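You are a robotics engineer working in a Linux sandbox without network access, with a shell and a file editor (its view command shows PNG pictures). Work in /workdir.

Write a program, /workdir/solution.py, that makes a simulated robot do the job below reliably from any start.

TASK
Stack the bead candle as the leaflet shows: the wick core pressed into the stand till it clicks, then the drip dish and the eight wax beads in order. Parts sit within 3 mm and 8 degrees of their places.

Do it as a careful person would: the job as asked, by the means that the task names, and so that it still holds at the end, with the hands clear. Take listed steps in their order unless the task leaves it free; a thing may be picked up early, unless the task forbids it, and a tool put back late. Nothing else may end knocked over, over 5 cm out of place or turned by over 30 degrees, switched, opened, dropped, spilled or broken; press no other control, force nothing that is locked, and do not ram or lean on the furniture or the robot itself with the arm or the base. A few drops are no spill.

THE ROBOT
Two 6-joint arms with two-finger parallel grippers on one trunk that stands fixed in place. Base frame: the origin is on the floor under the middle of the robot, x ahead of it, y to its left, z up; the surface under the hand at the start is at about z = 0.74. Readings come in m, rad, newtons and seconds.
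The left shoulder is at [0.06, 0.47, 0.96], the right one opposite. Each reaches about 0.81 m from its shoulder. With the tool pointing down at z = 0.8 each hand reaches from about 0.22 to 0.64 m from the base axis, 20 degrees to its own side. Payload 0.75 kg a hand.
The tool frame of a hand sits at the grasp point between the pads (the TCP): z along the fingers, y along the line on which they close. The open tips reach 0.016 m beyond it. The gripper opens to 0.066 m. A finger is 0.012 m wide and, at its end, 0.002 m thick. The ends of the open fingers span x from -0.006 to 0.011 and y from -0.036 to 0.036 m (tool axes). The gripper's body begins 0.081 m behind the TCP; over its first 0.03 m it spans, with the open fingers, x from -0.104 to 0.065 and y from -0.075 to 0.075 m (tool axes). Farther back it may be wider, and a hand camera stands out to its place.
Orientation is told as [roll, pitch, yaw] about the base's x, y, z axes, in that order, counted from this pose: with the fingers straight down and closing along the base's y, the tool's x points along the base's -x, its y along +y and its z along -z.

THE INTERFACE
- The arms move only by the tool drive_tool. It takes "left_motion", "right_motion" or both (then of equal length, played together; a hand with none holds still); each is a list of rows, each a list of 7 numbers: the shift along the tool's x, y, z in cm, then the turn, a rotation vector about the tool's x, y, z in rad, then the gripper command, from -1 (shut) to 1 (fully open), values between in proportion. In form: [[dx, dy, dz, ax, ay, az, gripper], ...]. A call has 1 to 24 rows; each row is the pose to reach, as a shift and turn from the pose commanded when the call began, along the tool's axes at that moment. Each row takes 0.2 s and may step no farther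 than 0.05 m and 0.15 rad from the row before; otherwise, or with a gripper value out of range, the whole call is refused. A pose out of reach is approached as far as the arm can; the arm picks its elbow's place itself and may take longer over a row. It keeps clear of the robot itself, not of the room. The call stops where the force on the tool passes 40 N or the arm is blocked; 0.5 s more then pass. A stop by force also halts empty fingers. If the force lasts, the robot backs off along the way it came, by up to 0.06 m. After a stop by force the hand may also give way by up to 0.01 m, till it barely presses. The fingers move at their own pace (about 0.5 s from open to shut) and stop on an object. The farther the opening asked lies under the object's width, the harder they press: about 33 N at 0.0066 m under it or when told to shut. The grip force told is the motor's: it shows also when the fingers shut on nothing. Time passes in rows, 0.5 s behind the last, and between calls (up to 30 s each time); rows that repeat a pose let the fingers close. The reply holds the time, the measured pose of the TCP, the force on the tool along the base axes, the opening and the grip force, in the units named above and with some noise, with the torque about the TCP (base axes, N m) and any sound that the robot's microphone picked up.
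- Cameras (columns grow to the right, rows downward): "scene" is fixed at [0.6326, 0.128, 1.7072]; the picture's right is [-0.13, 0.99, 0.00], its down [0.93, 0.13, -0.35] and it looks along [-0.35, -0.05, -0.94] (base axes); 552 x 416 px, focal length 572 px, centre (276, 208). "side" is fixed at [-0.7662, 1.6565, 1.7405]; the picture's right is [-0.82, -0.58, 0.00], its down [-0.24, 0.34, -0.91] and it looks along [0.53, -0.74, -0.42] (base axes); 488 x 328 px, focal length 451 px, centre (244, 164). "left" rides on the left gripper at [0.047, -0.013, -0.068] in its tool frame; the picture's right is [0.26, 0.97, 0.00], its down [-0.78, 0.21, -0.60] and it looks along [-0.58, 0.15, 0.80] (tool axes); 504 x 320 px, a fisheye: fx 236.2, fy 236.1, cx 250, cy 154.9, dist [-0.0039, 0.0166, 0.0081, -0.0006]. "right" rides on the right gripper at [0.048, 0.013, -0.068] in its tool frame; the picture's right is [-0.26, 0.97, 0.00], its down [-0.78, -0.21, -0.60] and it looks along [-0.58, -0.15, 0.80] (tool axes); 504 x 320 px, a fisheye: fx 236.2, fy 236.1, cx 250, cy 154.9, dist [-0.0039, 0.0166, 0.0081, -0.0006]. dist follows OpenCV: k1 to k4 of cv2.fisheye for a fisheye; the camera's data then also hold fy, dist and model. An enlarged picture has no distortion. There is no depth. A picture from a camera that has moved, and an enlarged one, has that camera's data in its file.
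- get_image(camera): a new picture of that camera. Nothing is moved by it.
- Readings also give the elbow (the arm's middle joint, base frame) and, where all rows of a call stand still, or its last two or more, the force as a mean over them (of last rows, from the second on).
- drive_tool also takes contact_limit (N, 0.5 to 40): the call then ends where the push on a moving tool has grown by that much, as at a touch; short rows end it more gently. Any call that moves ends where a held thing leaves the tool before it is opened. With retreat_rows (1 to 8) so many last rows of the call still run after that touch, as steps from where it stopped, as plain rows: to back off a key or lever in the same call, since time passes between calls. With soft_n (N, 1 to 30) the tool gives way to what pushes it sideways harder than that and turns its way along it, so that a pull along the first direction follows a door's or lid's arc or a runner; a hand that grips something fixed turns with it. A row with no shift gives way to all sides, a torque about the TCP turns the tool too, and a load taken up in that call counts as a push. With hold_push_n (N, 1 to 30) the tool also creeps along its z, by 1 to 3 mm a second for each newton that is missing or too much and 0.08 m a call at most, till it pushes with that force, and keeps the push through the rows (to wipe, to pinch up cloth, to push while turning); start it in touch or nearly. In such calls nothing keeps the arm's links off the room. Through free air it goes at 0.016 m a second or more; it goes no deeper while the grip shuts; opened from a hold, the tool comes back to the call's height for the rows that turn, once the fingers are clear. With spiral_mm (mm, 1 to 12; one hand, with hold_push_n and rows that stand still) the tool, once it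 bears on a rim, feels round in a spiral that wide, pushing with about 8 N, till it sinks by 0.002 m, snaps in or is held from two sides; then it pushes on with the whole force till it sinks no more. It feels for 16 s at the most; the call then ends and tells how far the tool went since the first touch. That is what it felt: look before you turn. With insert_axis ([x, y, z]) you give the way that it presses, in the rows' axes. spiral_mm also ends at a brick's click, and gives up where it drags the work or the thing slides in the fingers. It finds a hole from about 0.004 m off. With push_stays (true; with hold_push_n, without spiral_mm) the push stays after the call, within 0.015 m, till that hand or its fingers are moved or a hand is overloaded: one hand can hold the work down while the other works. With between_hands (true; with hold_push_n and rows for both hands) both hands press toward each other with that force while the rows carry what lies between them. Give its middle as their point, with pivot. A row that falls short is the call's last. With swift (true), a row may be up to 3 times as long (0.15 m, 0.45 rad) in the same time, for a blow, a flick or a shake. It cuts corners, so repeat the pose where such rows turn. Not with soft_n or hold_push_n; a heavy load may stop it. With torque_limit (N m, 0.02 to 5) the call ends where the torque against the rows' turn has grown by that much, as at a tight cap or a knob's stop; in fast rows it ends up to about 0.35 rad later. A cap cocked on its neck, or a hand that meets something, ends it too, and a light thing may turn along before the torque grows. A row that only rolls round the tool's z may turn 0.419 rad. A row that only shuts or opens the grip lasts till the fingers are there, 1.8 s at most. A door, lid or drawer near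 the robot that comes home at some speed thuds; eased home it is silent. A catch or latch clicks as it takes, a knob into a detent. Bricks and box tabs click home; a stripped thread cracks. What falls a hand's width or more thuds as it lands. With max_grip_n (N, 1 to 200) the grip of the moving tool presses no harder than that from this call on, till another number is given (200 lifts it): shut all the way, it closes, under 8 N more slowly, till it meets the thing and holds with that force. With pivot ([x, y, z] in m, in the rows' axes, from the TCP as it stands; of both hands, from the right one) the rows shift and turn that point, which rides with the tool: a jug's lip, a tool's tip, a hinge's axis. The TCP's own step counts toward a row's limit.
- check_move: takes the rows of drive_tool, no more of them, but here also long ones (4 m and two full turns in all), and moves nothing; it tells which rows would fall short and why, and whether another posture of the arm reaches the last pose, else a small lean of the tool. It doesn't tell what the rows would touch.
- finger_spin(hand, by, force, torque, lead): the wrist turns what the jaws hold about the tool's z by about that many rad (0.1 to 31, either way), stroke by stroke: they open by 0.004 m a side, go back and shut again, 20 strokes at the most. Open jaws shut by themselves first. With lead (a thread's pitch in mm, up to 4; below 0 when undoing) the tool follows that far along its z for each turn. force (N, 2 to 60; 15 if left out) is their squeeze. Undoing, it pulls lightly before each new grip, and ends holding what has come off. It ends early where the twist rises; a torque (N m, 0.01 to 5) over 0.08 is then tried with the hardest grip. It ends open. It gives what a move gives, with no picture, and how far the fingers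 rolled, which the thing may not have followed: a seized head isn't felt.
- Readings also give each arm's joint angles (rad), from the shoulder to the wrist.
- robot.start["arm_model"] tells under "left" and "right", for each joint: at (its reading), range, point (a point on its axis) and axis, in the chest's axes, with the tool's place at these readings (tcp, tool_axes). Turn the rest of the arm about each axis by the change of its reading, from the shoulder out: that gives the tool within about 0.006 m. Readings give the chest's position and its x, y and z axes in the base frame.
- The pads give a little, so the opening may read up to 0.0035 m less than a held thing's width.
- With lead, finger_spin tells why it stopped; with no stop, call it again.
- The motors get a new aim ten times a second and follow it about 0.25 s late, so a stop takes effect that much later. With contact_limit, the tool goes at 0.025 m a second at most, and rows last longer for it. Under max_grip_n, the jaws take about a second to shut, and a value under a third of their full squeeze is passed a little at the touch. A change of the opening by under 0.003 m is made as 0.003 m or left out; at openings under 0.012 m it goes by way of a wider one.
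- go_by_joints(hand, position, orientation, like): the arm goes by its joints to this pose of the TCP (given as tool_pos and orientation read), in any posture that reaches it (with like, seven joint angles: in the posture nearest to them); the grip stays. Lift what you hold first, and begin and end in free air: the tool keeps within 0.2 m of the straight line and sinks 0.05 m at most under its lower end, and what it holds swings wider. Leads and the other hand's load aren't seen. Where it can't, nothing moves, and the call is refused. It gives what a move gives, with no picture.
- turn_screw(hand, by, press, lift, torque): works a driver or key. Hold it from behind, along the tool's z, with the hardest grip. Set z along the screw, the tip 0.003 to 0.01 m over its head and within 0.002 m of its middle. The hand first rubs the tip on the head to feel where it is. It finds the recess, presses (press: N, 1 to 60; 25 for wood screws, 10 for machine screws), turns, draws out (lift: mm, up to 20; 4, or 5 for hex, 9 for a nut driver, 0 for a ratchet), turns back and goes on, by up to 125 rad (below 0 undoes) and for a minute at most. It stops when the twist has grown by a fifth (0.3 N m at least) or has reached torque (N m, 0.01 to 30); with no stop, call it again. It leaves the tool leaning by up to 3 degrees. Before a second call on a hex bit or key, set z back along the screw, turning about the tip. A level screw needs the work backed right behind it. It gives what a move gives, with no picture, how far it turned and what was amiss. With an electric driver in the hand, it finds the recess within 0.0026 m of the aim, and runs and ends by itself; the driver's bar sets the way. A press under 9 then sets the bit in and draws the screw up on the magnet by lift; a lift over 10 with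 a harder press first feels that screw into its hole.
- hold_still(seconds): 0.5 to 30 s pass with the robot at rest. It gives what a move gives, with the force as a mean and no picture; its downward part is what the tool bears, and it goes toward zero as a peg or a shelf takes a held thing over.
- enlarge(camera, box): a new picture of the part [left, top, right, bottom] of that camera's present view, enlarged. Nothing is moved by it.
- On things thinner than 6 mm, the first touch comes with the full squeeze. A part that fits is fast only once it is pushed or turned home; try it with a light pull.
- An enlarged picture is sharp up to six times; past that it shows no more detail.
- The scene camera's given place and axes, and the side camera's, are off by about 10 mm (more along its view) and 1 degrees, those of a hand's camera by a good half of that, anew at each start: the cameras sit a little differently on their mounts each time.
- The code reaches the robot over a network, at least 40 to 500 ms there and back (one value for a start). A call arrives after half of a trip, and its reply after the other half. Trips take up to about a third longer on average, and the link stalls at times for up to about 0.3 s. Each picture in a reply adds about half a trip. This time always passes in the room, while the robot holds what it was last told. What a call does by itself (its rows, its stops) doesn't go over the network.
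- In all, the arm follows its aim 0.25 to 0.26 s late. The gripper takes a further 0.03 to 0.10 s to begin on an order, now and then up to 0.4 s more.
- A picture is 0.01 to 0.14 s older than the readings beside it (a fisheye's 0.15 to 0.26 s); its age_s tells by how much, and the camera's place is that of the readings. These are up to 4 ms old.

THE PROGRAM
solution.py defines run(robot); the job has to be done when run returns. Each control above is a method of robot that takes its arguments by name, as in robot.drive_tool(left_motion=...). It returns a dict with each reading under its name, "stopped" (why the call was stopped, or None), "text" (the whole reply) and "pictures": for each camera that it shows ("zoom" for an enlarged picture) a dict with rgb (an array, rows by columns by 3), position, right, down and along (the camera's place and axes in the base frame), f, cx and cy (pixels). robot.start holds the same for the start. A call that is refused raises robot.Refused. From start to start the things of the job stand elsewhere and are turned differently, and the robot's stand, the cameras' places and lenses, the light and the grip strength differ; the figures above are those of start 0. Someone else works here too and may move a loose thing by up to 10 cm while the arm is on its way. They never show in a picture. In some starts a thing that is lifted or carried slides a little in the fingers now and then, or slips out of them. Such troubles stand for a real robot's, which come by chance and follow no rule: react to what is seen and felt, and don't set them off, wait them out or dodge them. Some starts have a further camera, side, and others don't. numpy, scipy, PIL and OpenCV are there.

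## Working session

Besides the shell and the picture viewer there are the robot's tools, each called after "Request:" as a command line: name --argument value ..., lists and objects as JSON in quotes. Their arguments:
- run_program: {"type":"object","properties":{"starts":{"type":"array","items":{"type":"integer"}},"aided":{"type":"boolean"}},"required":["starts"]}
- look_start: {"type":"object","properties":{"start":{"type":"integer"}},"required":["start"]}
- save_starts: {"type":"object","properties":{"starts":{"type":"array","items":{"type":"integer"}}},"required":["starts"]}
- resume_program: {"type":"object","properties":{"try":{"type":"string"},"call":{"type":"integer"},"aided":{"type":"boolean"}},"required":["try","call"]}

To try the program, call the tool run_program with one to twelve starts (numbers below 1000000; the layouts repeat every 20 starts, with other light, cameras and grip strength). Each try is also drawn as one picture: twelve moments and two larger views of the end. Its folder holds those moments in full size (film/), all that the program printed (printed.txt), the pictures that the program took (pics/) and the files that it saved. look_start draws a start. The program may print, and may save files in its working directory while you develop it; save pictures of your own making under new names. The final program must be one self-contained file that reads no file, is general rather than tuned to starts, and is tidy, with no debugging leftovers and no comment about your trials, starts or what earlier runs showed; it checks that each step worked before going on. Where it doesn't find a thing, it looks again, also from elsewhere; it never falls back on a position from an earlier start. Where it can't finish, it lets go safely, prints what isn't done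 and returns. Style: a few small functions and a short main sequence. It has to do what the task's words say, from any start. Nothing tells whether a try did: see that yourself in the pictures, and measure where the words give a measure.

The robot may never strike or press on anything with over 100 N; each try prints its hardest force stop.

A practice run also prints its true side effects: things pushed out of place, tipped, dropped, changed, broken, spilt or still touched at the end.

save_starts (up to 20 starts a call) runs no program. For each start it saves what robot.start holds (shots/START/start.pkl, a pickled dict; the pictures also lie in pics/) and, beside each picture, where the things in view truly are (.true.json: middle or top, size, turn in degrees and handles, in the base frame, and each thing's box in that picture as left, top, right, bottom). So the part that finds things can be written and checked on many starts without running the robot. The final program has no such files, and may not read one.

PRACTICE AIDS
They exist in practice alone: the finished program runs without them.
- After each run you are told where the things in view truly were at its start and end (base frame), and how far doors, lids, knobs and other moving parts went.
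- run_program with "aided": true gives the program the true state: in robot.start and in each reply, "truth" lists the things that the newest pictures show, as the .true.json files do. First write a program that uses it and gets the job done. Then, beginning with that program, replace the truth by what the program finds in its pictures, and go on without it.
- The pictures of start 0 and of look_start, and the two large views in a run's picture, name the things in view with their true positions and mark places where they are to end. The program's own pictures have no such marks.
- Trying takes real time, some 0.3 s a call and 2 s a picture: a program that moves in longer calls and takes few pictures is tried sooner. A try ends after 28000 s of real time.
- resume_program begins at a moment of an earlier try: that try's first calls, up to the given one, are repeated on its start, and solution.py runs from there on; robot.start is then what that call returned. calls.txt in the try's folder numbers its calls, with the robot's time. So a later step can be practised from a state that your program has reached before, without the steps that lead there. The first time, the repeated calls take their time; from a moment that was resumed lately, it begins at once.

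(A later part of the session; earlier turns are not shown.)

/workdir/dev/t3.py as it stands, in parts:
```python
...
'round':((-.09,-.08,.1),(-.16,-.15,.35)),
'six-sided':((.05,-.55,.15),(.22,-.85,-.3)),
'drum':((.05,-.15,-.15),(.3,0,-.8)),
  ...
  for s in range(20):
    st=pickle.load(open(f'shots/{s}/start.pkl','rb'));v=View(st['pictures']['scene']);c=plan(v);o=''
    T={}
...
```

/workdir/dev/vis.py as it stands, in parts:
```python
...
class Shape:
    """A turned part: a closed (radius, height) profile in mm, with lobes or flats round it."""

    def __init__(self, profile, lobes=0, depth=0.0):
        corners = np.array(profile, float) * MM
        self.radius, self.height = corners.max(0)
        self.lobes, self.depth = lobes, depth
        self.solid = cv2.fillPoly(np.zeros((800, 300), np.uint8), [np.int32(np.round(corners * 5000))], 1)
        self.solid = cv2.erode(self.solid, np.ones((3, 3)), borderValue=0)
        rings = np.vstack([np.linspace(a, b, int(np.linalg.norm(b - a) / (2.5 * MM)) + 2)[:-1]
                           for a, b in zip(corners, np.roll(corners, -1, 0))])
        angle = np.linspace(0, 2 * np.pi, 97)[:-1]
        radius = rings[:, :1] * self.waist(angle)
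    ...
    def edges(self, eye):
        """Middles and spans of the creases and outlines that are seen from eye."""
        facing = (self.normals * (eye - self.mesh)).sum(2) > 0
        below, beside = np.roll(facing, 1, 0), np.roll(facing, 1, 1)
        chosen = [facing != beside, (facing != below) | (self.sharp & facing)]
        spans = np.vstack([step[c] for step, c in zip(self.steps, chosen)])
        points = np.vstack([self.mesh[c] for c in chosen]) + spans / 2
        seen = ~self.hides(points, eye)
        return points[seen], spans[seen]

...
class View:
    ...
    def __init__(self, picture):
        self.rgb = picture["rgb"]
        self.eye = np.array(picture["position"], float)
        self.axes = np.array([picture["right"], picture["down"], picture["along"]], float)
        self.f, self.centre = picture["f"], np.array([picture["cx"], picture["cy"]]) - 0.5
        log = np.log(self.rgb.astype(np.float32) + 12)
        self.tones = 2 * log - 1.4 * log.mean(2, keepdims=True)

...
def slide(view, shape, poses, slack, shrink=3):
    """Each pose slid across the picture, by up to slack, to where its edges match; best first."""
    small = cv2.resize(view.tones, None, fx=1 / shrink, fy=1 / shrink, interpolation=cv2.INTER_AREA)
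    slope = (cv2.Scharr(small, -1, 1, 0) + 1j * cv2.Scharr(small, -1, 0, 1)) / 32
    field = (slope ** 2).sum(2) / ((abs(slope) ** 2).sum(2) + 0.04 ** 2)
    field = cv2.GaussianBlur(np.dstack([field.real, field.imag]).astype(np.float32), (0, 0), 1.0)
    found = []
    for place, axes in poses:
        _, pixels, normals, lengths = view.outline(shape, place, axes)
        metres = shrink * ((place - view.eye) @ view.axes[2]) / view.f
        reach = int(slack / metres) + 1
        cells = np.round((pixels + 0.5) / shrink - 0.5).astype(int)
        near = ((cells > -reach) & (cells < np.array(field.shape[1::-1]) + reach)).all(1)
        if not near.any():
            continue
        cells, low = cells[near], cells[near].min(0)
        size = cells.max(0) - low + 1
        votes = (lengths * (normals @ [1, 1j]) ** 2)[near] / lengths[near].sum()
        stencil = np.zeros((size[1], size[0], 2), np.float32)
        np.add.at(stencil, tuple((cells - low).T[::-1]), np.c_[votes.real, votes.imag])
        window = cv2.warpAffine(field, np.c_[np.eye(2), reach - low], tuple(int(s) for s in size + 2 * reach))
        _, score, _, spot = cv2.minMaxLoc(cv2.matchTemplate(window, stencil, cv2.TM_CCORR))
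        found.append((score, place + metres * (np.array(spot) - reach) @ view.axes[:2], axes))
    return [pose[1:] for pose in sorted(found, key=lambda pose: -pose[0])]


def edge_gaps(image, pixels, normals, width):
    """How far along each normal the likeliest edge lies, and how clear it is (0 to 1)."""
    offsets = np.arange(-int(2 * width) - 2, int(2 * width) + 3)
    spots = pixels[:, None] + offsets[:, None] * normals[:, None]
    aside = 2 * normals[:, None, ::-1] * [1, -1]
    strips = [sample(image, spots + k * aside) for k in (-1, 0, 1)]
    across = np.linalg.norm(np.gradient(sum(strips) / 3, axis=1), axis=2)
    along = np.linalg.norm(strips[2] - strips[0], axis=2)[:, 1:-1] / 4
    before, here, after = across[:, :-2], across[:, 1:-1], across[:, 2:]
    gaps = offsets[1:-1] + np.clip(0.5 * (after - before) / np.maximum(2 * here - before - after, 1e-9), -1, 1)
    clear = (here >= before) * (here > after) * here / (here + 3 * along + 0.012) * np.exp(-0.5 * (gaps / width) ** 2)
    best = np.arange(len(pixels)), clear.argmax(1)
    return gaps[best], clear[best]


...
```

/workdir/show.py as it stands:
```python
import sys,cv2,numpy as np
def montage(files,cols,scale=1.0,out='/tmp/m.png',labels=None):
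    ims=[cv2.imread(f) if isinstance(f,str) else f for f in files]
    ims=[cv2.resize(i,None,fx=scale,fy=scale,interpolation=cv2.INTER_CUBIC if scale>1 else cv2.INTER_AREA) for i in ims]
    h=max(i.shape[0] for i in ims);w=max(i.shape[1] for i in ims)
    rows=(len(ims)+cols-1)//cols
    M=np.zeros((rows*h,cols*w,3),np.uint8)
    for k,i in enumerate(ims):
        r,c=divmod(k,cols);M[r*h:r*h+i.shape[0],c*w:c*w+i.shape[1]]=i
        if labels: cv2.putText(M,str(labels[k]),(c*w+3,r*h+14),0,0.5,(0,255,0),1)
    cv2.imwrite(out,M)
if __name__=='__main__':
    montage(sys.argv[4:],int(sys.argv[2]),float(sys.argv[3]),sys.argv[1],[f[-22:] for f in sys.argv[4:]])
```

```bash
cd /workdir; mkdir -p src; cat > src/a_geom.py <<'E'
"""Stack the bead candle: press the wick core into the stand, then thread the dish and the eight beads.

The scene camera tells roughly where things lie. Each grasp and each insertion is then steered by the
hand's own camera, by fitting the known outline of a part to an enlarged picture.
"""
from collections import namedtuple

import cv2
import numpy as np
from scipy import ndimage
from scipy.spatial import cKDTree
from scipy.spatial.transform import Rotation

MM = 0.001
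DEG = np.pi / 180
UP = np.array([0.0, 0.0, 1.0])
TABLE = 0.74
ORDER = ["dish", "fluted", "flat", "round", "six-sided", "drum", "flower", "cone", "small"]


class Trouble(Exception):
    """A step did not work."""


# ---------------------------------------------------------------- geometry

def unit(vector):
    return vector / (np.linalg.norm(vector, axis=-1, keepdims=True) + 1e-12)


def turn(vector):
    return Rotation.from_rotvec(vector).as_matrix()


def turn_vector(matrix):
    return Rotation.from_matrix(matrix).as_rotvec()


def angle_between(a, b):
    return np.arccos(np.clip(unit(a) @ unit(b), -1, 1))


def swing(a, b):
    """The smallest turn that takes direction a to direction b."""
    return turn(unit(np.cross(a, b)) * angle_between(a, b))


def attitude(heading, lean):
    """Tool axes with the fingers leaning from straight down toward a compass heading."""
    return turn(heading * UP) @ turn([0, -lean, 0]) @ np.diag([-1.0, 1.0, -1.0])


class Pose(namedtuple("Pose", "place axes")):
    @property
    def axis(self):
        return self.axes[:, 2]

    def carry(self, points):
        return self.place + points @ self.axes.T

    def shifted(self, shift):
        return Pose(self.place + shift, self.axes)

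    def along(self, distance):
        return self.shifted(self.axis * distance)

    def inverse(self):
        return Pose(-self.place @ self.axes, self.axes.T)

    def __matmul__(self, other):
        return Pose(self.carry(other.place), self.axes @ other.axes)


# ---------------------------------------------------------------- shapes

class Shape:
    """A turned part: a closed (radius, height) profile in mm, with lobes or flats round it.

    Its origin is the middle of its foot. Only edges at heights within span are looked for.
    """

    def __init__(self, profile, lobes=0, depth=0.0, span=(0, 200)):
        corners = np.array(profile, float) * MM
        self.radius, self.height = corners.max(0)
        self.lobes, self.depth = lobes, depth
        solid = cv2.fillPoly(np.zeros((1000, 300), np.uint8), [np.int32(np.round(corners * 5000))], 1)
        self.solid = cv2.erode(solid, np.ones((3, 3)), borderValue=0)
        rings = np.vstack([np.linspace(a, b, int(np.linalg.norm(b - a) / (2.5 * MM)) + 2)[:-1]
                           for a, b in zip(corners, np.roll(corners, -1, 0))])
        angle = np.linspace(0, 2 * np.pi, 97)[:-1]
        radius = rings[:, :1] * self.waist(angle)
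        self.mesh = np.dstack([radius * np.cos(angle), radius * np.sin(angle), rings[:, 1:] + 0 * angle])
        self.steps = [np.roll(self.mesh, -1, axis) - self.mesh for axis in (0, 1)]
        self.normals = unit(np.cross(self.steps[1] + np.roll(self.steps[1], -1, 0), self.steps[0]))
        self.sharp = (self.normals * np.roll(self.normals, 1, 0)).sum(2) < 0.86
        self.wanted = abs(self.mesh[..., 2] / MM - np.mean(span)) <= np.ptp(span) / 2 + 0.01
        self.points = self.mesh[:, ::8][self.wanted[:, ::8]]

    def waist(self, angle):
        if self.lobes == 6:
            return np.cos(np.pi / 6) / np.cos(angle % (np.pi / 3) - np.pi / 6)
        return 1 - self.depth * (1 - np.cos(self.lobes * angle)) / 2

    def edges(self, eye):
        """Middles and spans of the creases and outlines that are seen from eye."""
        facing = (self.normals * (eye - self.mesh)).sum(2) > 0
        below, beside = np.roll(facing, 1, 0), np.roll(facing, 1, 1)
        chosen = [self.wanted & (facing != beside), self.wanted & ((facing != below) | (self.sharp & facing))]
        spans = np.vstack([step[mask] for step, mask in zip(self.steps, chosen)])
        points = np.vstack([self.mesh[mask] for mask in chosen]) + spans / 2
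        seen = ~self.hides(points, eye)
        return points[seen], spans[seen]

    def hides(self, points, eye):
        way = points[:, None] + unit(eye - points)[:, None] * np.geomspace(MM, 0.1, 40)[:, None]
        x, y, z = way.transpose(2, 0, 1) * 5000
        radius = np.hypot(x, y) / self.waist(np.arctan2(y, x))
        return self.solid[np.clip(z + 0.5, 0, 999).astype(int), np.clip(radius + 0.5, 1, 299).astype(int)].any(1)


class Fingers:
    """The ends of the two fingers, as wedges; the origin is midway between their tips."""
    lobes = 0

    def __init__(self, opening):
        rims = ((0, 4.95, (0.1, 2.1), 0), (-3.3, 16.2, (4.1, 19.7), -40))
        wedge = np.array([(x + half * s, y, z) for x, half, ys, z in rims for y in ys for s in (-1, 1)]) * MM
        self.wedges = [(wedge + [0, opening / 2, 0]) * [1, side, 1] for side in (-1, 1)]
        self.points = np.vstack(self.wedges)

    def edges(self, eye):
        lines = []
        for wedge in self.wedges:
            rays = wedge - eye
            hull = cv2.convexHull(np.float32(rays[:, :2] / rays[:, 2:]), returnPoints=False).ravel()
            lines += [np.linspace(wedge[i], wedge[j], 31) for i, j in zip(hull, np.roll(hull, 1)) if min(i, j) < 4]
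        spans = np.diff(lines, axis=1)
        return (np.array(lines)[:, 1:] - spans / 2).reshape(-1, 3), spans.reshape(-1, 3)


def bead(outside, lobes=0, depth=0.0):
    height = outside[-1][1]
    return Shape([(5.5, 2), (7.5, 0), *outside, (7.5, height), (5.5, height - 2)], lobes, depth)


def bevelled(radius, height, bevel):
    return [(radius - bevel, 0), (radius, bevel), (radius, height - bevel), (radius - bevel, height)]


TAPER = [(5, 136), (2, 144), (1, 144), (1, 152), (0, 152)]
CORE_PROFILE = [(0, 0), (4, 0), (5, 1), *TAPER]
CORE_FOOT = Shape(CORE_PROFILE, span=(0, 30))
CORE_TIP = Shape(CORE_PROFILE, span=(110, 152))
CORE_IN_HOLDER = Shape([(0, 0), (12, 0), (12, 22), (9, 22), (6.5, 19.5), (6.5, 5), (5, 5), *TAPER], span=(0, 70))
SHAPES = {
    "stand": Shape([(0, 0), (55, 0), (55, 8.1), (16.8, 12), (12, 34), (7.5, 34), (5.2, 31.5), (5.2, 12), (0, 12)]),
    "core": CORE_IN_HOLDER,
    "dish": Shape([(6, 0), (28.6, 0), (29, 11), (27.3, 11), (27.5, 2.7), (6, 2.7)]),
    "fluted": bead(bevelled(25.5, 16, 2), 16, 0.034),
    "flat": bead(bevelled(23, 10, 1.2)),
    "round": bead([(10, 0), (14.2, 1.4), (16, 2.8), (18.5, 5.5), (19.6, 8.2), (20, 11),
                   (19.6, 13.8), (18.4, 16.5), (15.9, 19.2), (14, 20.6), (10, 22)]),
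    "six-sided": bead(bevelled(26, 14, 1.5), 6),
    "drum": bead(bevelled(17, 14, 2.5)),
    "flower": bead(bevelled(22, 10, 1), 8, 0.077),
    "cone": bead([(19.2, 0), (20, 1), (20, 7.2), (17, 12.9), (12.5, 18)]),
    "small": bead(bevelled(14, 12, 2)),
}


E
cat > src/b_fit.py <<'E'
# ---------------------------------------------------------------- fitting shapes to pictures

class View:
    """An undistorted picture and the pose of the camera that took it."""

    def __init__(self, picture, camera):
        self.rgb, self.camera = picture["rgb"], camera
        self.f, self.centre = picture["f"], np.array([picture["cx"], picture["cy"]]) - 0.5
        self.size = np.array(self.rgb.shape[1::-1])
        log = np.log(self.rgb.astype(np.float32) + 12)
        self.tones = cv2.GaussianBlur(2 * log - 1.4 * log.mean(2, keepdims=True), (0, 0), 1.2)

    def pixels(self, points):
        local = (points - self.camera.place) @ self.camera.axes
        return self.centre + self.f * local[..., :2] / np.maximum(local[..., 2:], MM)

    def outline(self, shape, pose):
        """Points on the shape's edges, with their pixels, normals and lengths in the picture."""
        points, spans = shape.edges(pose.inverse().carry(self.camera.place))
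        along = self.pixels(pose.carry(points + spans / 2)) - self.pixels(pose.carry(points - spans / 2))
        points = pose.carry(points)
        return points, self.pixels(points), unit(along)[:, ::-1] * [1, -1], np.linalg.norm(along, axis=1)


def sample(image, pixels):
    return cv2.remap(image, pixels.astype(np.float32), None, cv2.INTER_LINEAR, borderMode=cv2.BORDER_REPLICATE)


def slide(view, shape, poses, slack, shrink=3):
    """Each pose slid across the picture, by up to slack, to where its edges match; best first."""
    small = cv2.resize(view.tones, None, fx=1 / shrink, fy=1 / shrink, interpolation=cv2.INTER_AREA)
    slope = (cv2.Scharr(small, -1, 1, 0) + 1j * cv2.Scharr(small, -1, 0, 1)) / 32
    field = (slope ** 2).sum(2) / ((abs(slope) ** 2).sum(2) + 0.03 ** 2)
    field = cv2.GaussianBlur(np.dstack([field.real, field.imag]).astype(np.float32), (0, 0), 0.8)
    found = []
    for pose in poses:
        points, pixels, normals, lengths = view.outline(shape, pose)
        metres = shrink * ((points.mean(0) - view.camera.place) @ view.camera.axis) / view.f
        reach = int(slack / metres) + 1
        cells = np.round((pixels + 0.5) / shrink - 0.5).astype(int)
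        near = ((cells > -reach) & (cells < view.size / shrink + reach)).all(1)
        if not near.any():
            continue
        low = cells[near].min(0)
        size = cells[near].max(0) - low + 1
        votes = (lengths * (normals @ [1, 1j]) ** 2)[near] / lengths[near].sum()
        stencil = np.zeros((size[1], size[0], 2), np.float32)
        np.add.at(stencil, tuple((cells[near] - low).T[::-1]), np.c_[votes.real, votes.imag])
        window = cv2.warpAffine(field, np.c_[np.eye(2), reach - low], (size + 2 * reach).tolist())
        _, score, _, spot = cv2.minMaxLoc(cv2.matchTemplate(window, stencil, cv2.TM_CCORR))
        found.append((score, pose.shifted(view.camera.axes[:, :2] @ (np.array(spot) - reach) * metres)))
    return [pose for _, pose in sorted(found, key=lambda entry: -entry[0])]


def edge_gaps(image, pixels, normals, width):
    """How far along each normal the likeliest edge lies, and how clear it is (0 to 1)."""
    offsets = np.arange(-int(2 * width) - 2, int(2 * width) + 3)
    spots = pixels[:, None] + offsets[:, None] * normals[:, None]
    aside = 2 * normals[:, None, ::-1] * [1, -1]
    strips = [sample(image, spots + k * aside) for k in (-1, 0, 1)]
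    across = np.linalg.norm(np.gradient(sum(strips) / 3, axis=1), axis=2)
    along = np.linalg.norm(strips[2] - strips[0], axis=2)[:, 1:-1] / 4
    before, here, after = across[:, :-2], across[:, 1:-1], across[:, 2:]
    gaps = offsets[1:-1] + np.clip(0.5 * (after - before) / np.maximum(2 * here - before - after, 1e-9), -1, 1)
    clear = (here >= before) * (here > after) * here / (here + 3 * along + 0.012) * np.exp(-0.5 * (gaps / width) ** 2)
    best = np.arange(len(pixels)), clear.argmax(1)
    return gaps[best], clear[best]


def refine(view, shape, pose, stiffness):
    """Pull the shape's edges onto the picture's; stiffness resists turning. Gives the match (0 to 1) and the pose."""
    first = pose.axes
    prior = np.repeat([1e5, stiffness], 3)
    for width in (6, 5, 4, 3, 2.5, 2, 1.5, 1.5, 1.5):
        points, pixels, normals, lengths = view.outline(shape, pose)
        lengths = lengths * ((pixels > 3) & (pixels < view.size - 4)).all(1)
        gaps, clear = edge_gaps(view.tones, pixels, normals, width)
        middle = points.mean(0)
        moves = [*np.eye(3), *(np.cross(axis, points - middle) for axis in np.eye(3))]
        rates = np.array([((view.pixels(points + 1e-5 * move) - pixels) * normals).sum(1) * 1e5 for move in moves])
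        weighted = rates * lengths * clear
        pull = prior * np.r_[0, 0, 0, turn_vector(first @ pose.axes.T)]
        step = np.linalg.solve(weighted @ rates.T + np.diag(prior), weighted @ gaps + pull)
        pose = Pose(middle + step[:3], turn(step[3:])) @ pose.shifted(-middle)
    return (clear @ lengths) / (lengths.sum() + 20), pose


def fit(view, shape, guesses, slack, stiffness=100.0):
    """The match and pose of the shape in the view, within about slack of one of the guesses."""
    ray = guesses[0].carry(shape.points.mean(0)) - view.camera.place
    steps = int(min(slack, 0.025) / np.linalg.norm(ray) / 0.03 + 0.3)
    spins = np.arange(0, 360 / shape.lobes, 11.5) * DEG if shape.lobes else [0]
    poses = [Pose(guess.place + ray * 0.03 * step, guess.axes @ turn(spin * UP))
             for guess in guesses for step in range(-steps, steps + 1) for spin in spins]
    fits = [refine(view, shape, pose, stiffness) for pose in slide(view, shape, poses, slack)[:5]]
    return max(fits, key=lambda entry: entry[0], default=(0.0, guesses[0]))


def enlarge(robot, name, camera, points, slack):
    """An enlarged view of the points, with slack round them; None if they are out of the camera's view."""
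    lens = robot.start["pictures"][name]
    local = camera.inverse().carry(points)
    if "dist" in lens:
        flat = unit(local[:, :2]) * np.arccos(unit(local)[:, 2:])
    else:
        flat = local[:, :2] / local[:, 2:]
    pixels = flat * lens["f"] + [lens["cx"], lens["cy"]]
    size = np.array(lens["rgb"].shape[1::-1])
    middle = (pixels.min(0) + pixels.max(0)) / 2
    half = np.maximum(np.ptp(pixels, axis=0) / 2 + lens["f"] * slack / np.linalg.norm(local.mean(0)) + 3, 34)
    low, high = np.clip(middle - half, 0, size), np.clip(middle + half, 0, size)
    if (high - low).min() < 20:
        return None
    return View(robot.enlarge(camera=name, box=[int(v) for v in (*low, *high)])["pictures"]["zoom"], camera)


def camera_pose(picture):
    axes = np.array([picture["right"], picture["down"], picture["along"]], float).T
    return Pose(np.array(picture["position"], float), turn(turn_vector(axes)))


E
cat > src/c_hand.py <<'E'
# ---------------------------------------------------------------- a hand

WIDE = 0.066
TIPS = np.array([0.006, 0.0, 0.016])


class Hand:
    """One arm. Its pose is that of the point between the fingertips, with the tool's axes."""

    def __init__(self, robot, side):
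        self.robot, self.side = robot, side
        self.shoulder = np.add(robot.start["arm_model"][side]["point"][1], robot.start["chest position"])
        self.opening = WIDE
        self.skew = np.eye(3)  # the true tool axes, in the axes that are read
        self.reply = robot.start
        self.mount = self.pose.inverse() @ camera_pose(robot.start["pictures"][side])

    def reading(self, name):
        return np.array(self.reply[f"{self.side}_{name}"], float)

    @property
    def pose(self):
        axes = Rotation.from_euler("xyz", self.reading("orientation")).as_matrix() @ attitude(0, 0)
        return Pose(self.reading("tool_pos") + axes @ TIPS, axes @ self.skew)

    def bearing(self, place):
        return np.arctan2(*(place - self.shoulder)[1::-1])

    def drive(self, goal, pace=0.03, **options):
        """Shift the command by what lies between the present pose and the goal."""
        now, then = (pose @ Pose(-TIPS @ self.skew, self.skew.T) for pose in (self.pose, goal))
        step = now.inverse() @ then
        twist = turn_vector(step.axes)
        count = int(max(np.linalg.norm(step.place) / pace, np.linalg.norm(twist) / 0.12)) + 1
        grip = 2 * self.opening / WIDE - 1
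        rows = [[*(100 * step.place * k / count), *(twist * k / count), grip] for k in range(1, min(count, 24) + 1)]
        self.reply = self.robot.drive_tool(**{f"{self.side}_motion": np.array(rows).tolist()}, **options)
        if count > 24 and not self.reply["stopped"]:
            self.drive(goal, pace, **options)

    def move(self, goal, within=4 * MM):
        """Go straight to the goal through free air."""
        for _ in range(4):
            self.drive(goal)
            if self.reply["stopped"]:
                raise Trouble(f"the {self.side} arm was stopped: {self.reply['stopped']}")
            if np.linalg.norm(goal.place - self.pose.place) < within:
                break

    def glide(self, goal, stride=6 * MM, within=0.8 * MM):
        """Go up or down the vertical through the goal in short strides, steering against the joints' friction."""
        for _ in range(int(abs(goal.place[2] - self.pose.place[2]) / stride) + 10):
            gap = goal.place - self.pose.place
            aside = np.linalg.norm(gap[:2])
            if aside < within and abs(gap[2]) < 1.2 * within:
                return True
            rise = np.clip(gap[2] * (0.7 if gap[2] < 0 else 1.5), -stride, stride)
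            self.drive(goal.shifted((rise - gap[2]) * UP), pace=4 * MM)
        return abs(goal.place[2] - self.pose.place[2]) < 3 * MM

    def grip(self, opening, force=200):
        self.opening = min(opening, WIDE)
        self.drive(self.pose, max_grip_n=force)
        return float(self.reading("gripper_width"))

    def look(self, shape, guesses, slack, stiffness=100.0):
        """The match and pose of a shape in a new picture of this hand's camera."""
        self.drive(self.pose)
        points = np.vstack([guess.carry(shape.points) for guess in guesses])
        view = enlarge(self.robot, self.side, self.pose @ self.mount, points, slack)
        return fit(view, shape, guesses, slack, stiffness) if view else (0.0, guesses[0])

    def find_fingers(self):
        """Learn how the camera sits on the hand, from where it sees the open fingers."""
        height, width = self.robot.start["pictures"][self.side]["rgb"].shape[:2]
        box = [int(0.22 * width), height // 8, int(0.78 * width), height]
        view = View(self.robot.enlarge(camera=self.side, box=box)["pictures"]["zoom"], self.mount)
        fingers = Fingers(float(self.reading("gripper_width")))
        match, pose = fit(view, fingers, [Pose(np.zeros(3), np.eye(3))], 0.02, 1e4)
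        if match > 0.5:
            self.mount = pose.inverse() @ self.mount
        return match > 0.5

    def level_by(self, pose):
        """Correct the hand's attitude by a thing seen to stand at pose, which in truth is level; gives its pose."""
        seen = self.pose.inverse() @ pose
        self.skew = self.skew @ swing(seen.axis, UP @ self.pose.axes)
        return self.pose @ seen


E
cat > dev/dbg.py <<'E'


# ---- development logging
import pickle as _pk, time as _tm, traceback as _tb
np.set_printoptions(precision=1, suppress=True, linewidth=200)
_LOG = []; _T = {}; _N = [0]
_fit = fit
def _name(shape):
    for k, v in list(SHAPES.items()) + list(globals().items()):
        if v is shape: return k
    return type(shape).__name__
def fit(view, shape, guesses, slack, stiffness=100.0):
    m, p = _fit(view, shape, guesses, slack, stiffness)
    c = shape.points.mean(0)
    print('  #%d c%d fit %s %.2f at' % (len(_LOG), _N[0], _name(shape), m), p.place * 1000, 'd', (p.carry(c) - guesses[0].carry(c)) * 1000, 'ax', p.axis[:2] / DEG)
    _LOG.append(dict(name=_name(shape), jpg=cv2.imencode('.jpg', view.rgb, [1, 97])[1], f=view.f, c=view.centre + .5, cam=tuple(view.camera), guesses=[tuple(g) for g in guesses],
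                     slack=slack, stiff=stiffness, m=m, pose=tuple(p), px=view.outline(shape, p)[1], truth=dict(_T), call=_N[0]))
    return m, p
def tr(*names):
    for n in names:
        if n in _T: print('     TRUE', n, np.array(_T[n]['centre']) * 1000, 'tilt', _T[n]['tilt'])
class _Spy:
    def __init__(s, r): s._r = r; s.start = r.start; s.Refused = r.Refused; s._see(r.start)
    def _see(s, r):
        for t in r.get('truth', []):
            k = t['name'].split()[0]; _T[{'iron': 'stand', 'drip': 'dish', 'wick': 'core', 'core': 'board'}.get(k, k)] = t
    def __getattr__(s, n):
        def call(**kw):
            _N[0] += 1
            r = getattr(s._r, n)(**kw); s._see(r)
            ex = [l for l in r['text'].split('\n') if not l.startswith(('left_', 'right_', 'chest', 'clock')) and 'joints allow' not in l]
            if ex and n not in ('enlarge', 'get_image'): print('   c%d' % _N[0], n, ex)
            return r
        return call
_run = run
def run(robot):
    try: _run(_Spy(robot))
    except Exception: print(_tb.format_exc())
    _pk.dump(_LOG, open('log.pkl', 'wb'))
E
cat > dev/see.py <<'E'
import sys,pickle,cv2,numpy as np;sys.path[:0]=['.']
from show import montage
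L=pickle.load(open(sys.argv[1]+'/log.pkl','rb'));ims=[];lab=[]
sel=sys.argv[3:]
for i,e in enumerate(L):
    if sel and str(i) not in sel and e['name'] not in sel:continue
    im=cv2.imdecode(e['jpg'],1)[:,:,::-1].copy()
    for u in e['px']:
        if np.abs(u).max()<5000: cv2.circle(im,tuple(int(x) for x in np.round(u*8)),9,(0,255,0),-1,cv2.LINE_AA,3)
    ims.append(im);lab.append('%d %s %.2f'%(i,e['name'],e['m']))
sc=float(sys.argv[2]);montage(ims,min(len(ims),int(3.1/sc)),sc,labels=lab)
E
cat > dev/e5.py <<'E'
def run(robot):
    L=Hand(robot,'left');H=Hand(robot,'right')
    p=np.array([.25,.62,1.02]);L.move(Pose(p,attitude(L.bearing(p),.2)))
    C=Pose(np.array([*_T['core']['centre'][:2],.749]),np.eye(3));S=Pose(np.array([*_T['stand']['centre'][:2],.74]),np.eye(3))
    A=attitude(H.bearing(C.place),47*DEG)
    H.move(Pose(C.place+UP*.038,A).along(-.2))
    H.move(Pose(C.place+UP*.038,A).along(-.09));print(H.find_fingers())
    m,C=H.look(CORE_IN_HOLDER,[C],.025,1e4);C=H.level_by(C);A=H.pose.axes
    H.move(Pose(C.place+UP*.038,A).along(-.025))
    m,C=H.look(CORE_IN_HOLDER,[C],.01,1e4)
    H.move(Pose(C.place+UP*.042,A).along(.005));H.glide(Pose(C.place+UP*.04,A).along(.005))
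    m,C=H.look(CORE_IN_HOLDER,[C],.006,1e4);H.glide(Pose(C.place+UP*.04,A).along(.005))
    print('w',H.grip(0,30),H.reading('grip_force'));held=H.pose.inverse()@C;print('held',held.place*1000,held.axis*57)
    H.glide(H.pose.shifted(UP*.05),within=.002)
    m,c=H.look(CORE_FOOT,[H.pose@held],.008,1e4);tr('core','board')
    held=H.pose.inverse()@c;print('held',held.place*1000,held.axis*57,H.reading('gripper_width'))
    A=attitude(H.bearing(S.place),47*DEG)
    def over(h):
        B=swing(A@held.axis,UP)@A
        return Pose(S.place+UP*(.034+h)-B@held.place,B)
    ahead=unit(A[:,2]*[1,1,0])
    H.move(over(.03).shifted(-ahead*.09))
    m,S=H.look(SHAPES['stand'],[S],.06);S=H.level_by(S);tr('stand')
    H.move(over(.025).shifted(-ahead*.05))
    m,S=H.look(SHAPES['stand'],[S],.06);tr('stand')
    H.move(over(.012))
    for i in range(2):
        H.glide(over(.005))
        m,c=H.look(CORE_FOOT,[H.pose@held],.005,1e4);held=H.pose.inverse()@c;print('held',held.place*1000,held.axis*57)
        m,S=H.look(SHAPES['stand'],[S],.004,1e6);tr('stand','core')
    for h in (0,-.004,-.008,-.012,-.016,-.02,-.024,-.028):
        g=over(h);H.drive(g,pace=.002);print(h,(H.pose.place-g.place)*1000,H.reading('contact_force'))
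    robot.get_image(camera='right');tr('stand','core')
    for i in range(12):
        g=over(0);H.drive(Pose(np.r_[g.place[:2],H.pose.place[2]-.01],g.axes),pace=.003);print((H.pose.place-g.place)*1000,turn_vector(H.pose.axes@g.axes.T)/DEG,H.reading('contact_force'))
        if i%3==2:robot.get_image(camera='right');tr('stand','core')
        if 'click' in H.reply['text']:break
    robot.get_image(camera='right');tr('stand','core')
E
cat src/[abc]*.py dev/e5.py dev/dbg.py > solution.py
```

```text
(no output)
```

Request:
run_program --starts '[0]' --aided true

```text
start 0: the program ran to its end; ended at 113 s after 113 calls; force stops 1, the hardest at 40 N; side effects: bead stand is still touched; bead core is still touched; picture: runs/007_start0/film.png
truly, at the start (base frame, m): iron candle stand middle [0.401, 0.089, 0.757], turned -95.0 degrees; drip dish middle [0.356, -0.075, 0.754], turned 70.0 degrees; fluted wax bead middle [0.411, 0.268, 0.757], turned -165.0 degrees; flat wax bead middle [0.393, 0.428, 0.754], turned -132.0 degrees; round wax bead middle [0.366, -0.228, 0.76], turned -77.0 degrees; six-sided wax bead middle [0.299, 0.415, 0.756], turned 7.0 degrees; drum wax bead middle [0.441, -0.133, 0.756], turned 143.0 degrees; flower wax bead middle [0.312, 0.228, 0.754], turned -28.0 degrees; cone wax bead middle [0.46, -0.013, 0.756], turned 10.0 degrees; small wax bead middle [0.34, 0.317, 0.755], turned 44.0 degrees; wick core middle [0.454, -0.209, 0.825], turned 89.0 degrees; core board middle [0.411, -0.132, 0.755], turned -91.0 degrees; bead candle leaflet middle [0.646, 0.089, 0.873], turned -87.0 degrees; bead board middle [0.379, 0.333, 0.744], turned -85.0 degrees
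truly, at the end (base frame, m): iron candle stand middle [0.401, 0.09, 0.757], turned -95.0 degrees; drip dish middle [0.357, -0.075, 0.754], turned 70.0 degrees; fluted wax bead middle [0.411, 0.268, 0.757], turned -165.0 degrees; flat wax bead middle [0.393, 0.428, 0.754], turned -132.0 degrees; round wax bead middle [0.366, -0.228, 0.76], turned -77.0 degrees; six-sided wax bead middle [0.299, 0.415, 0.756], turned 7.0 degrees; drum wax bead middle [0.43, -0.084, 0.756], turned 130.0 degrees; flower wax bead middle [0.312, 0.228, 0.754], turned -28.0 degrees; cone wax bead middle [0.46, -0.012, 0.756], turned 11.0 degrees; small wax bead middle [0.34, 0.317, 0.755], turned 44.0 degrees; wick core middle [0.401, 0.09, 0.832], turned 104.0 degrees; core board middle [0.411, -0.132, 0.755], turned -91.0 degrees; bead candle leaflet middle [0.646, 0.089, 0.873], turned -87.0 degrees; bead board middle [0.379, 0.333, 0.744], turned -85.0 degrees; teal t-shirt middle [0.573, 0.634, 0.79], its own corners (two of the hem, then the upper outer ends) [[0.673, 0.591, 0.746], [0.64, 0.609, 0.745], [0.67, 0.674, 0.775], [0.67, 0.659, 0.748]], the middle of its top edge [0.515, 0.656, 0.822], 12% lying open; washing basket middle [0.57, 0.64, 0.782], turned -90.0 degrees
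is at the shoulder); short by 0.003 m and 0.017 rad)']
-0.012 [-1.7  2.3  6.5] [-2.4 -2.7  3.7]
-0.016 [2.1 1.7 4.2] [1.9 2.4 2.2]
   c93 drive_tool ['right hand out of reach, approached as far as the arm can: row 3 (row 3: joint 4, 6 at its end (1 is at the shoulder); short by 0.003 m and 0.017 rad)']
-0.02 [2.2 1.9 6.7] [1.4 3.  3.3]
-0.024 [1.4 0.8 2.9] [3.1 2.2 2.7]
-0.028 [1.4 1.  5.5] [0.2 0.4 8.3]
     TRUE stand [401.  89. 757.] tilt 0
     TRUE core [400.  90. 833.] tilt 1
   c97 drive_tool ['right hand out of reach, approached as far as the arm can: row 2 (row 2: joint 4, 6 at its end (1 is at the shoulder); short by 0.003 m and 0.017 rad)']
[  1.5   1.2 -22.6] [ 0.4 -0.5 -1.1] [-1.  -2.2  9.4]
   c98 drive_tool ['heard: snap']
[  2.    1.5 -23.8] [ 0.7 -0.5 -0.8] [ -5.1 -10.2  19.8]
   c99 drive_tool ['right hand out of reach, approached as far as the arm can: row 1 (row 1: joint 4, 6 at its end (1 is at the shoulder); short by 0.003 m and 0.017 rad)']
[  2.    1.5 -23.7] [ 0.8 -0.5 -0.8] [ -3.9 -10.4  19.9]
     TRUE stand [401.  89. 757.] tilt 0
     TRUE core [400.  90. 832.] tilt 1
[  2.1   1.8 -23.8] [ 0.8 -0.6 -0.7] [ -7.1 -16.5  23.9]
   c102 drive_tool ['right hand out of reach, approached as far as the arm can: row 4 (row 4: joint 4, 6 at its end (1 is at the shoulder); short by 0.004 m and 0.017 rad)']
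[  2.2   1.9 -23.8] [ 0.8 -0.6 -0.8] [ -8.4 -17.3  29. ]
[  2.6   2.  -24.1] [ 0.8 -0.7 -0.6] [ -9.5 -21.1  31.6]
     TRUE stand [401.  90. 757.] tilt 0
     TRUE core [401.  91. 832.] tilt 1
[  3.2   3.  -27.2] [ 1.1 -0.8 -0.5] [ -3.4 -11.7  29.2]
[  3.4   3.4 -31.6] [ 0.8 -0.7 -0.7] [ 0.2 -4.7 28.4]
[  3.1   3.1 -33.9] [ 0.8 -0.7 -0.7] [ 5.1 -0.1 28.8]
     TRUE stand [401.  90. 757.] tilt 0
     TRUE core [400.  90. 832.] tilt 1
   c109 drive_tool ['right hand out of reach, approached as far as the arm can: row 2 (row 2: joint 4, 6 at its end (1 is at the shoulder); short by 0.003 m and 0.017 rad)']
[  3.2   3.  -34.6] [ 0.9 -0.7 -0.7] [ 4.2  0.2 29. ]
[  3.3   2.5 -37.1] [ 0.9 -0.8 -0.6] [ 6.5  0.7 31.7]
   c111 drive_tool ['stops so far: 1, the hardest at 40 N', 'stopped in row 4 (right hand): the force on the tool passed its limit at 40 N (the readings are from after the stop); the commanded pose is now the measured one']
[  3.5   2.1 -37.2] [ 1.1 -0.6 -1. ] [-1.9 -4.3  3.1]
     TRUE stand [401.  90. 757.] tilt 0
     TRUE core [401.  90. 832.] tilt 0
     TRUE stand [401.  90. 757.] tilt 0
     TRUE core [401.  90. 832.] tilt 0
```

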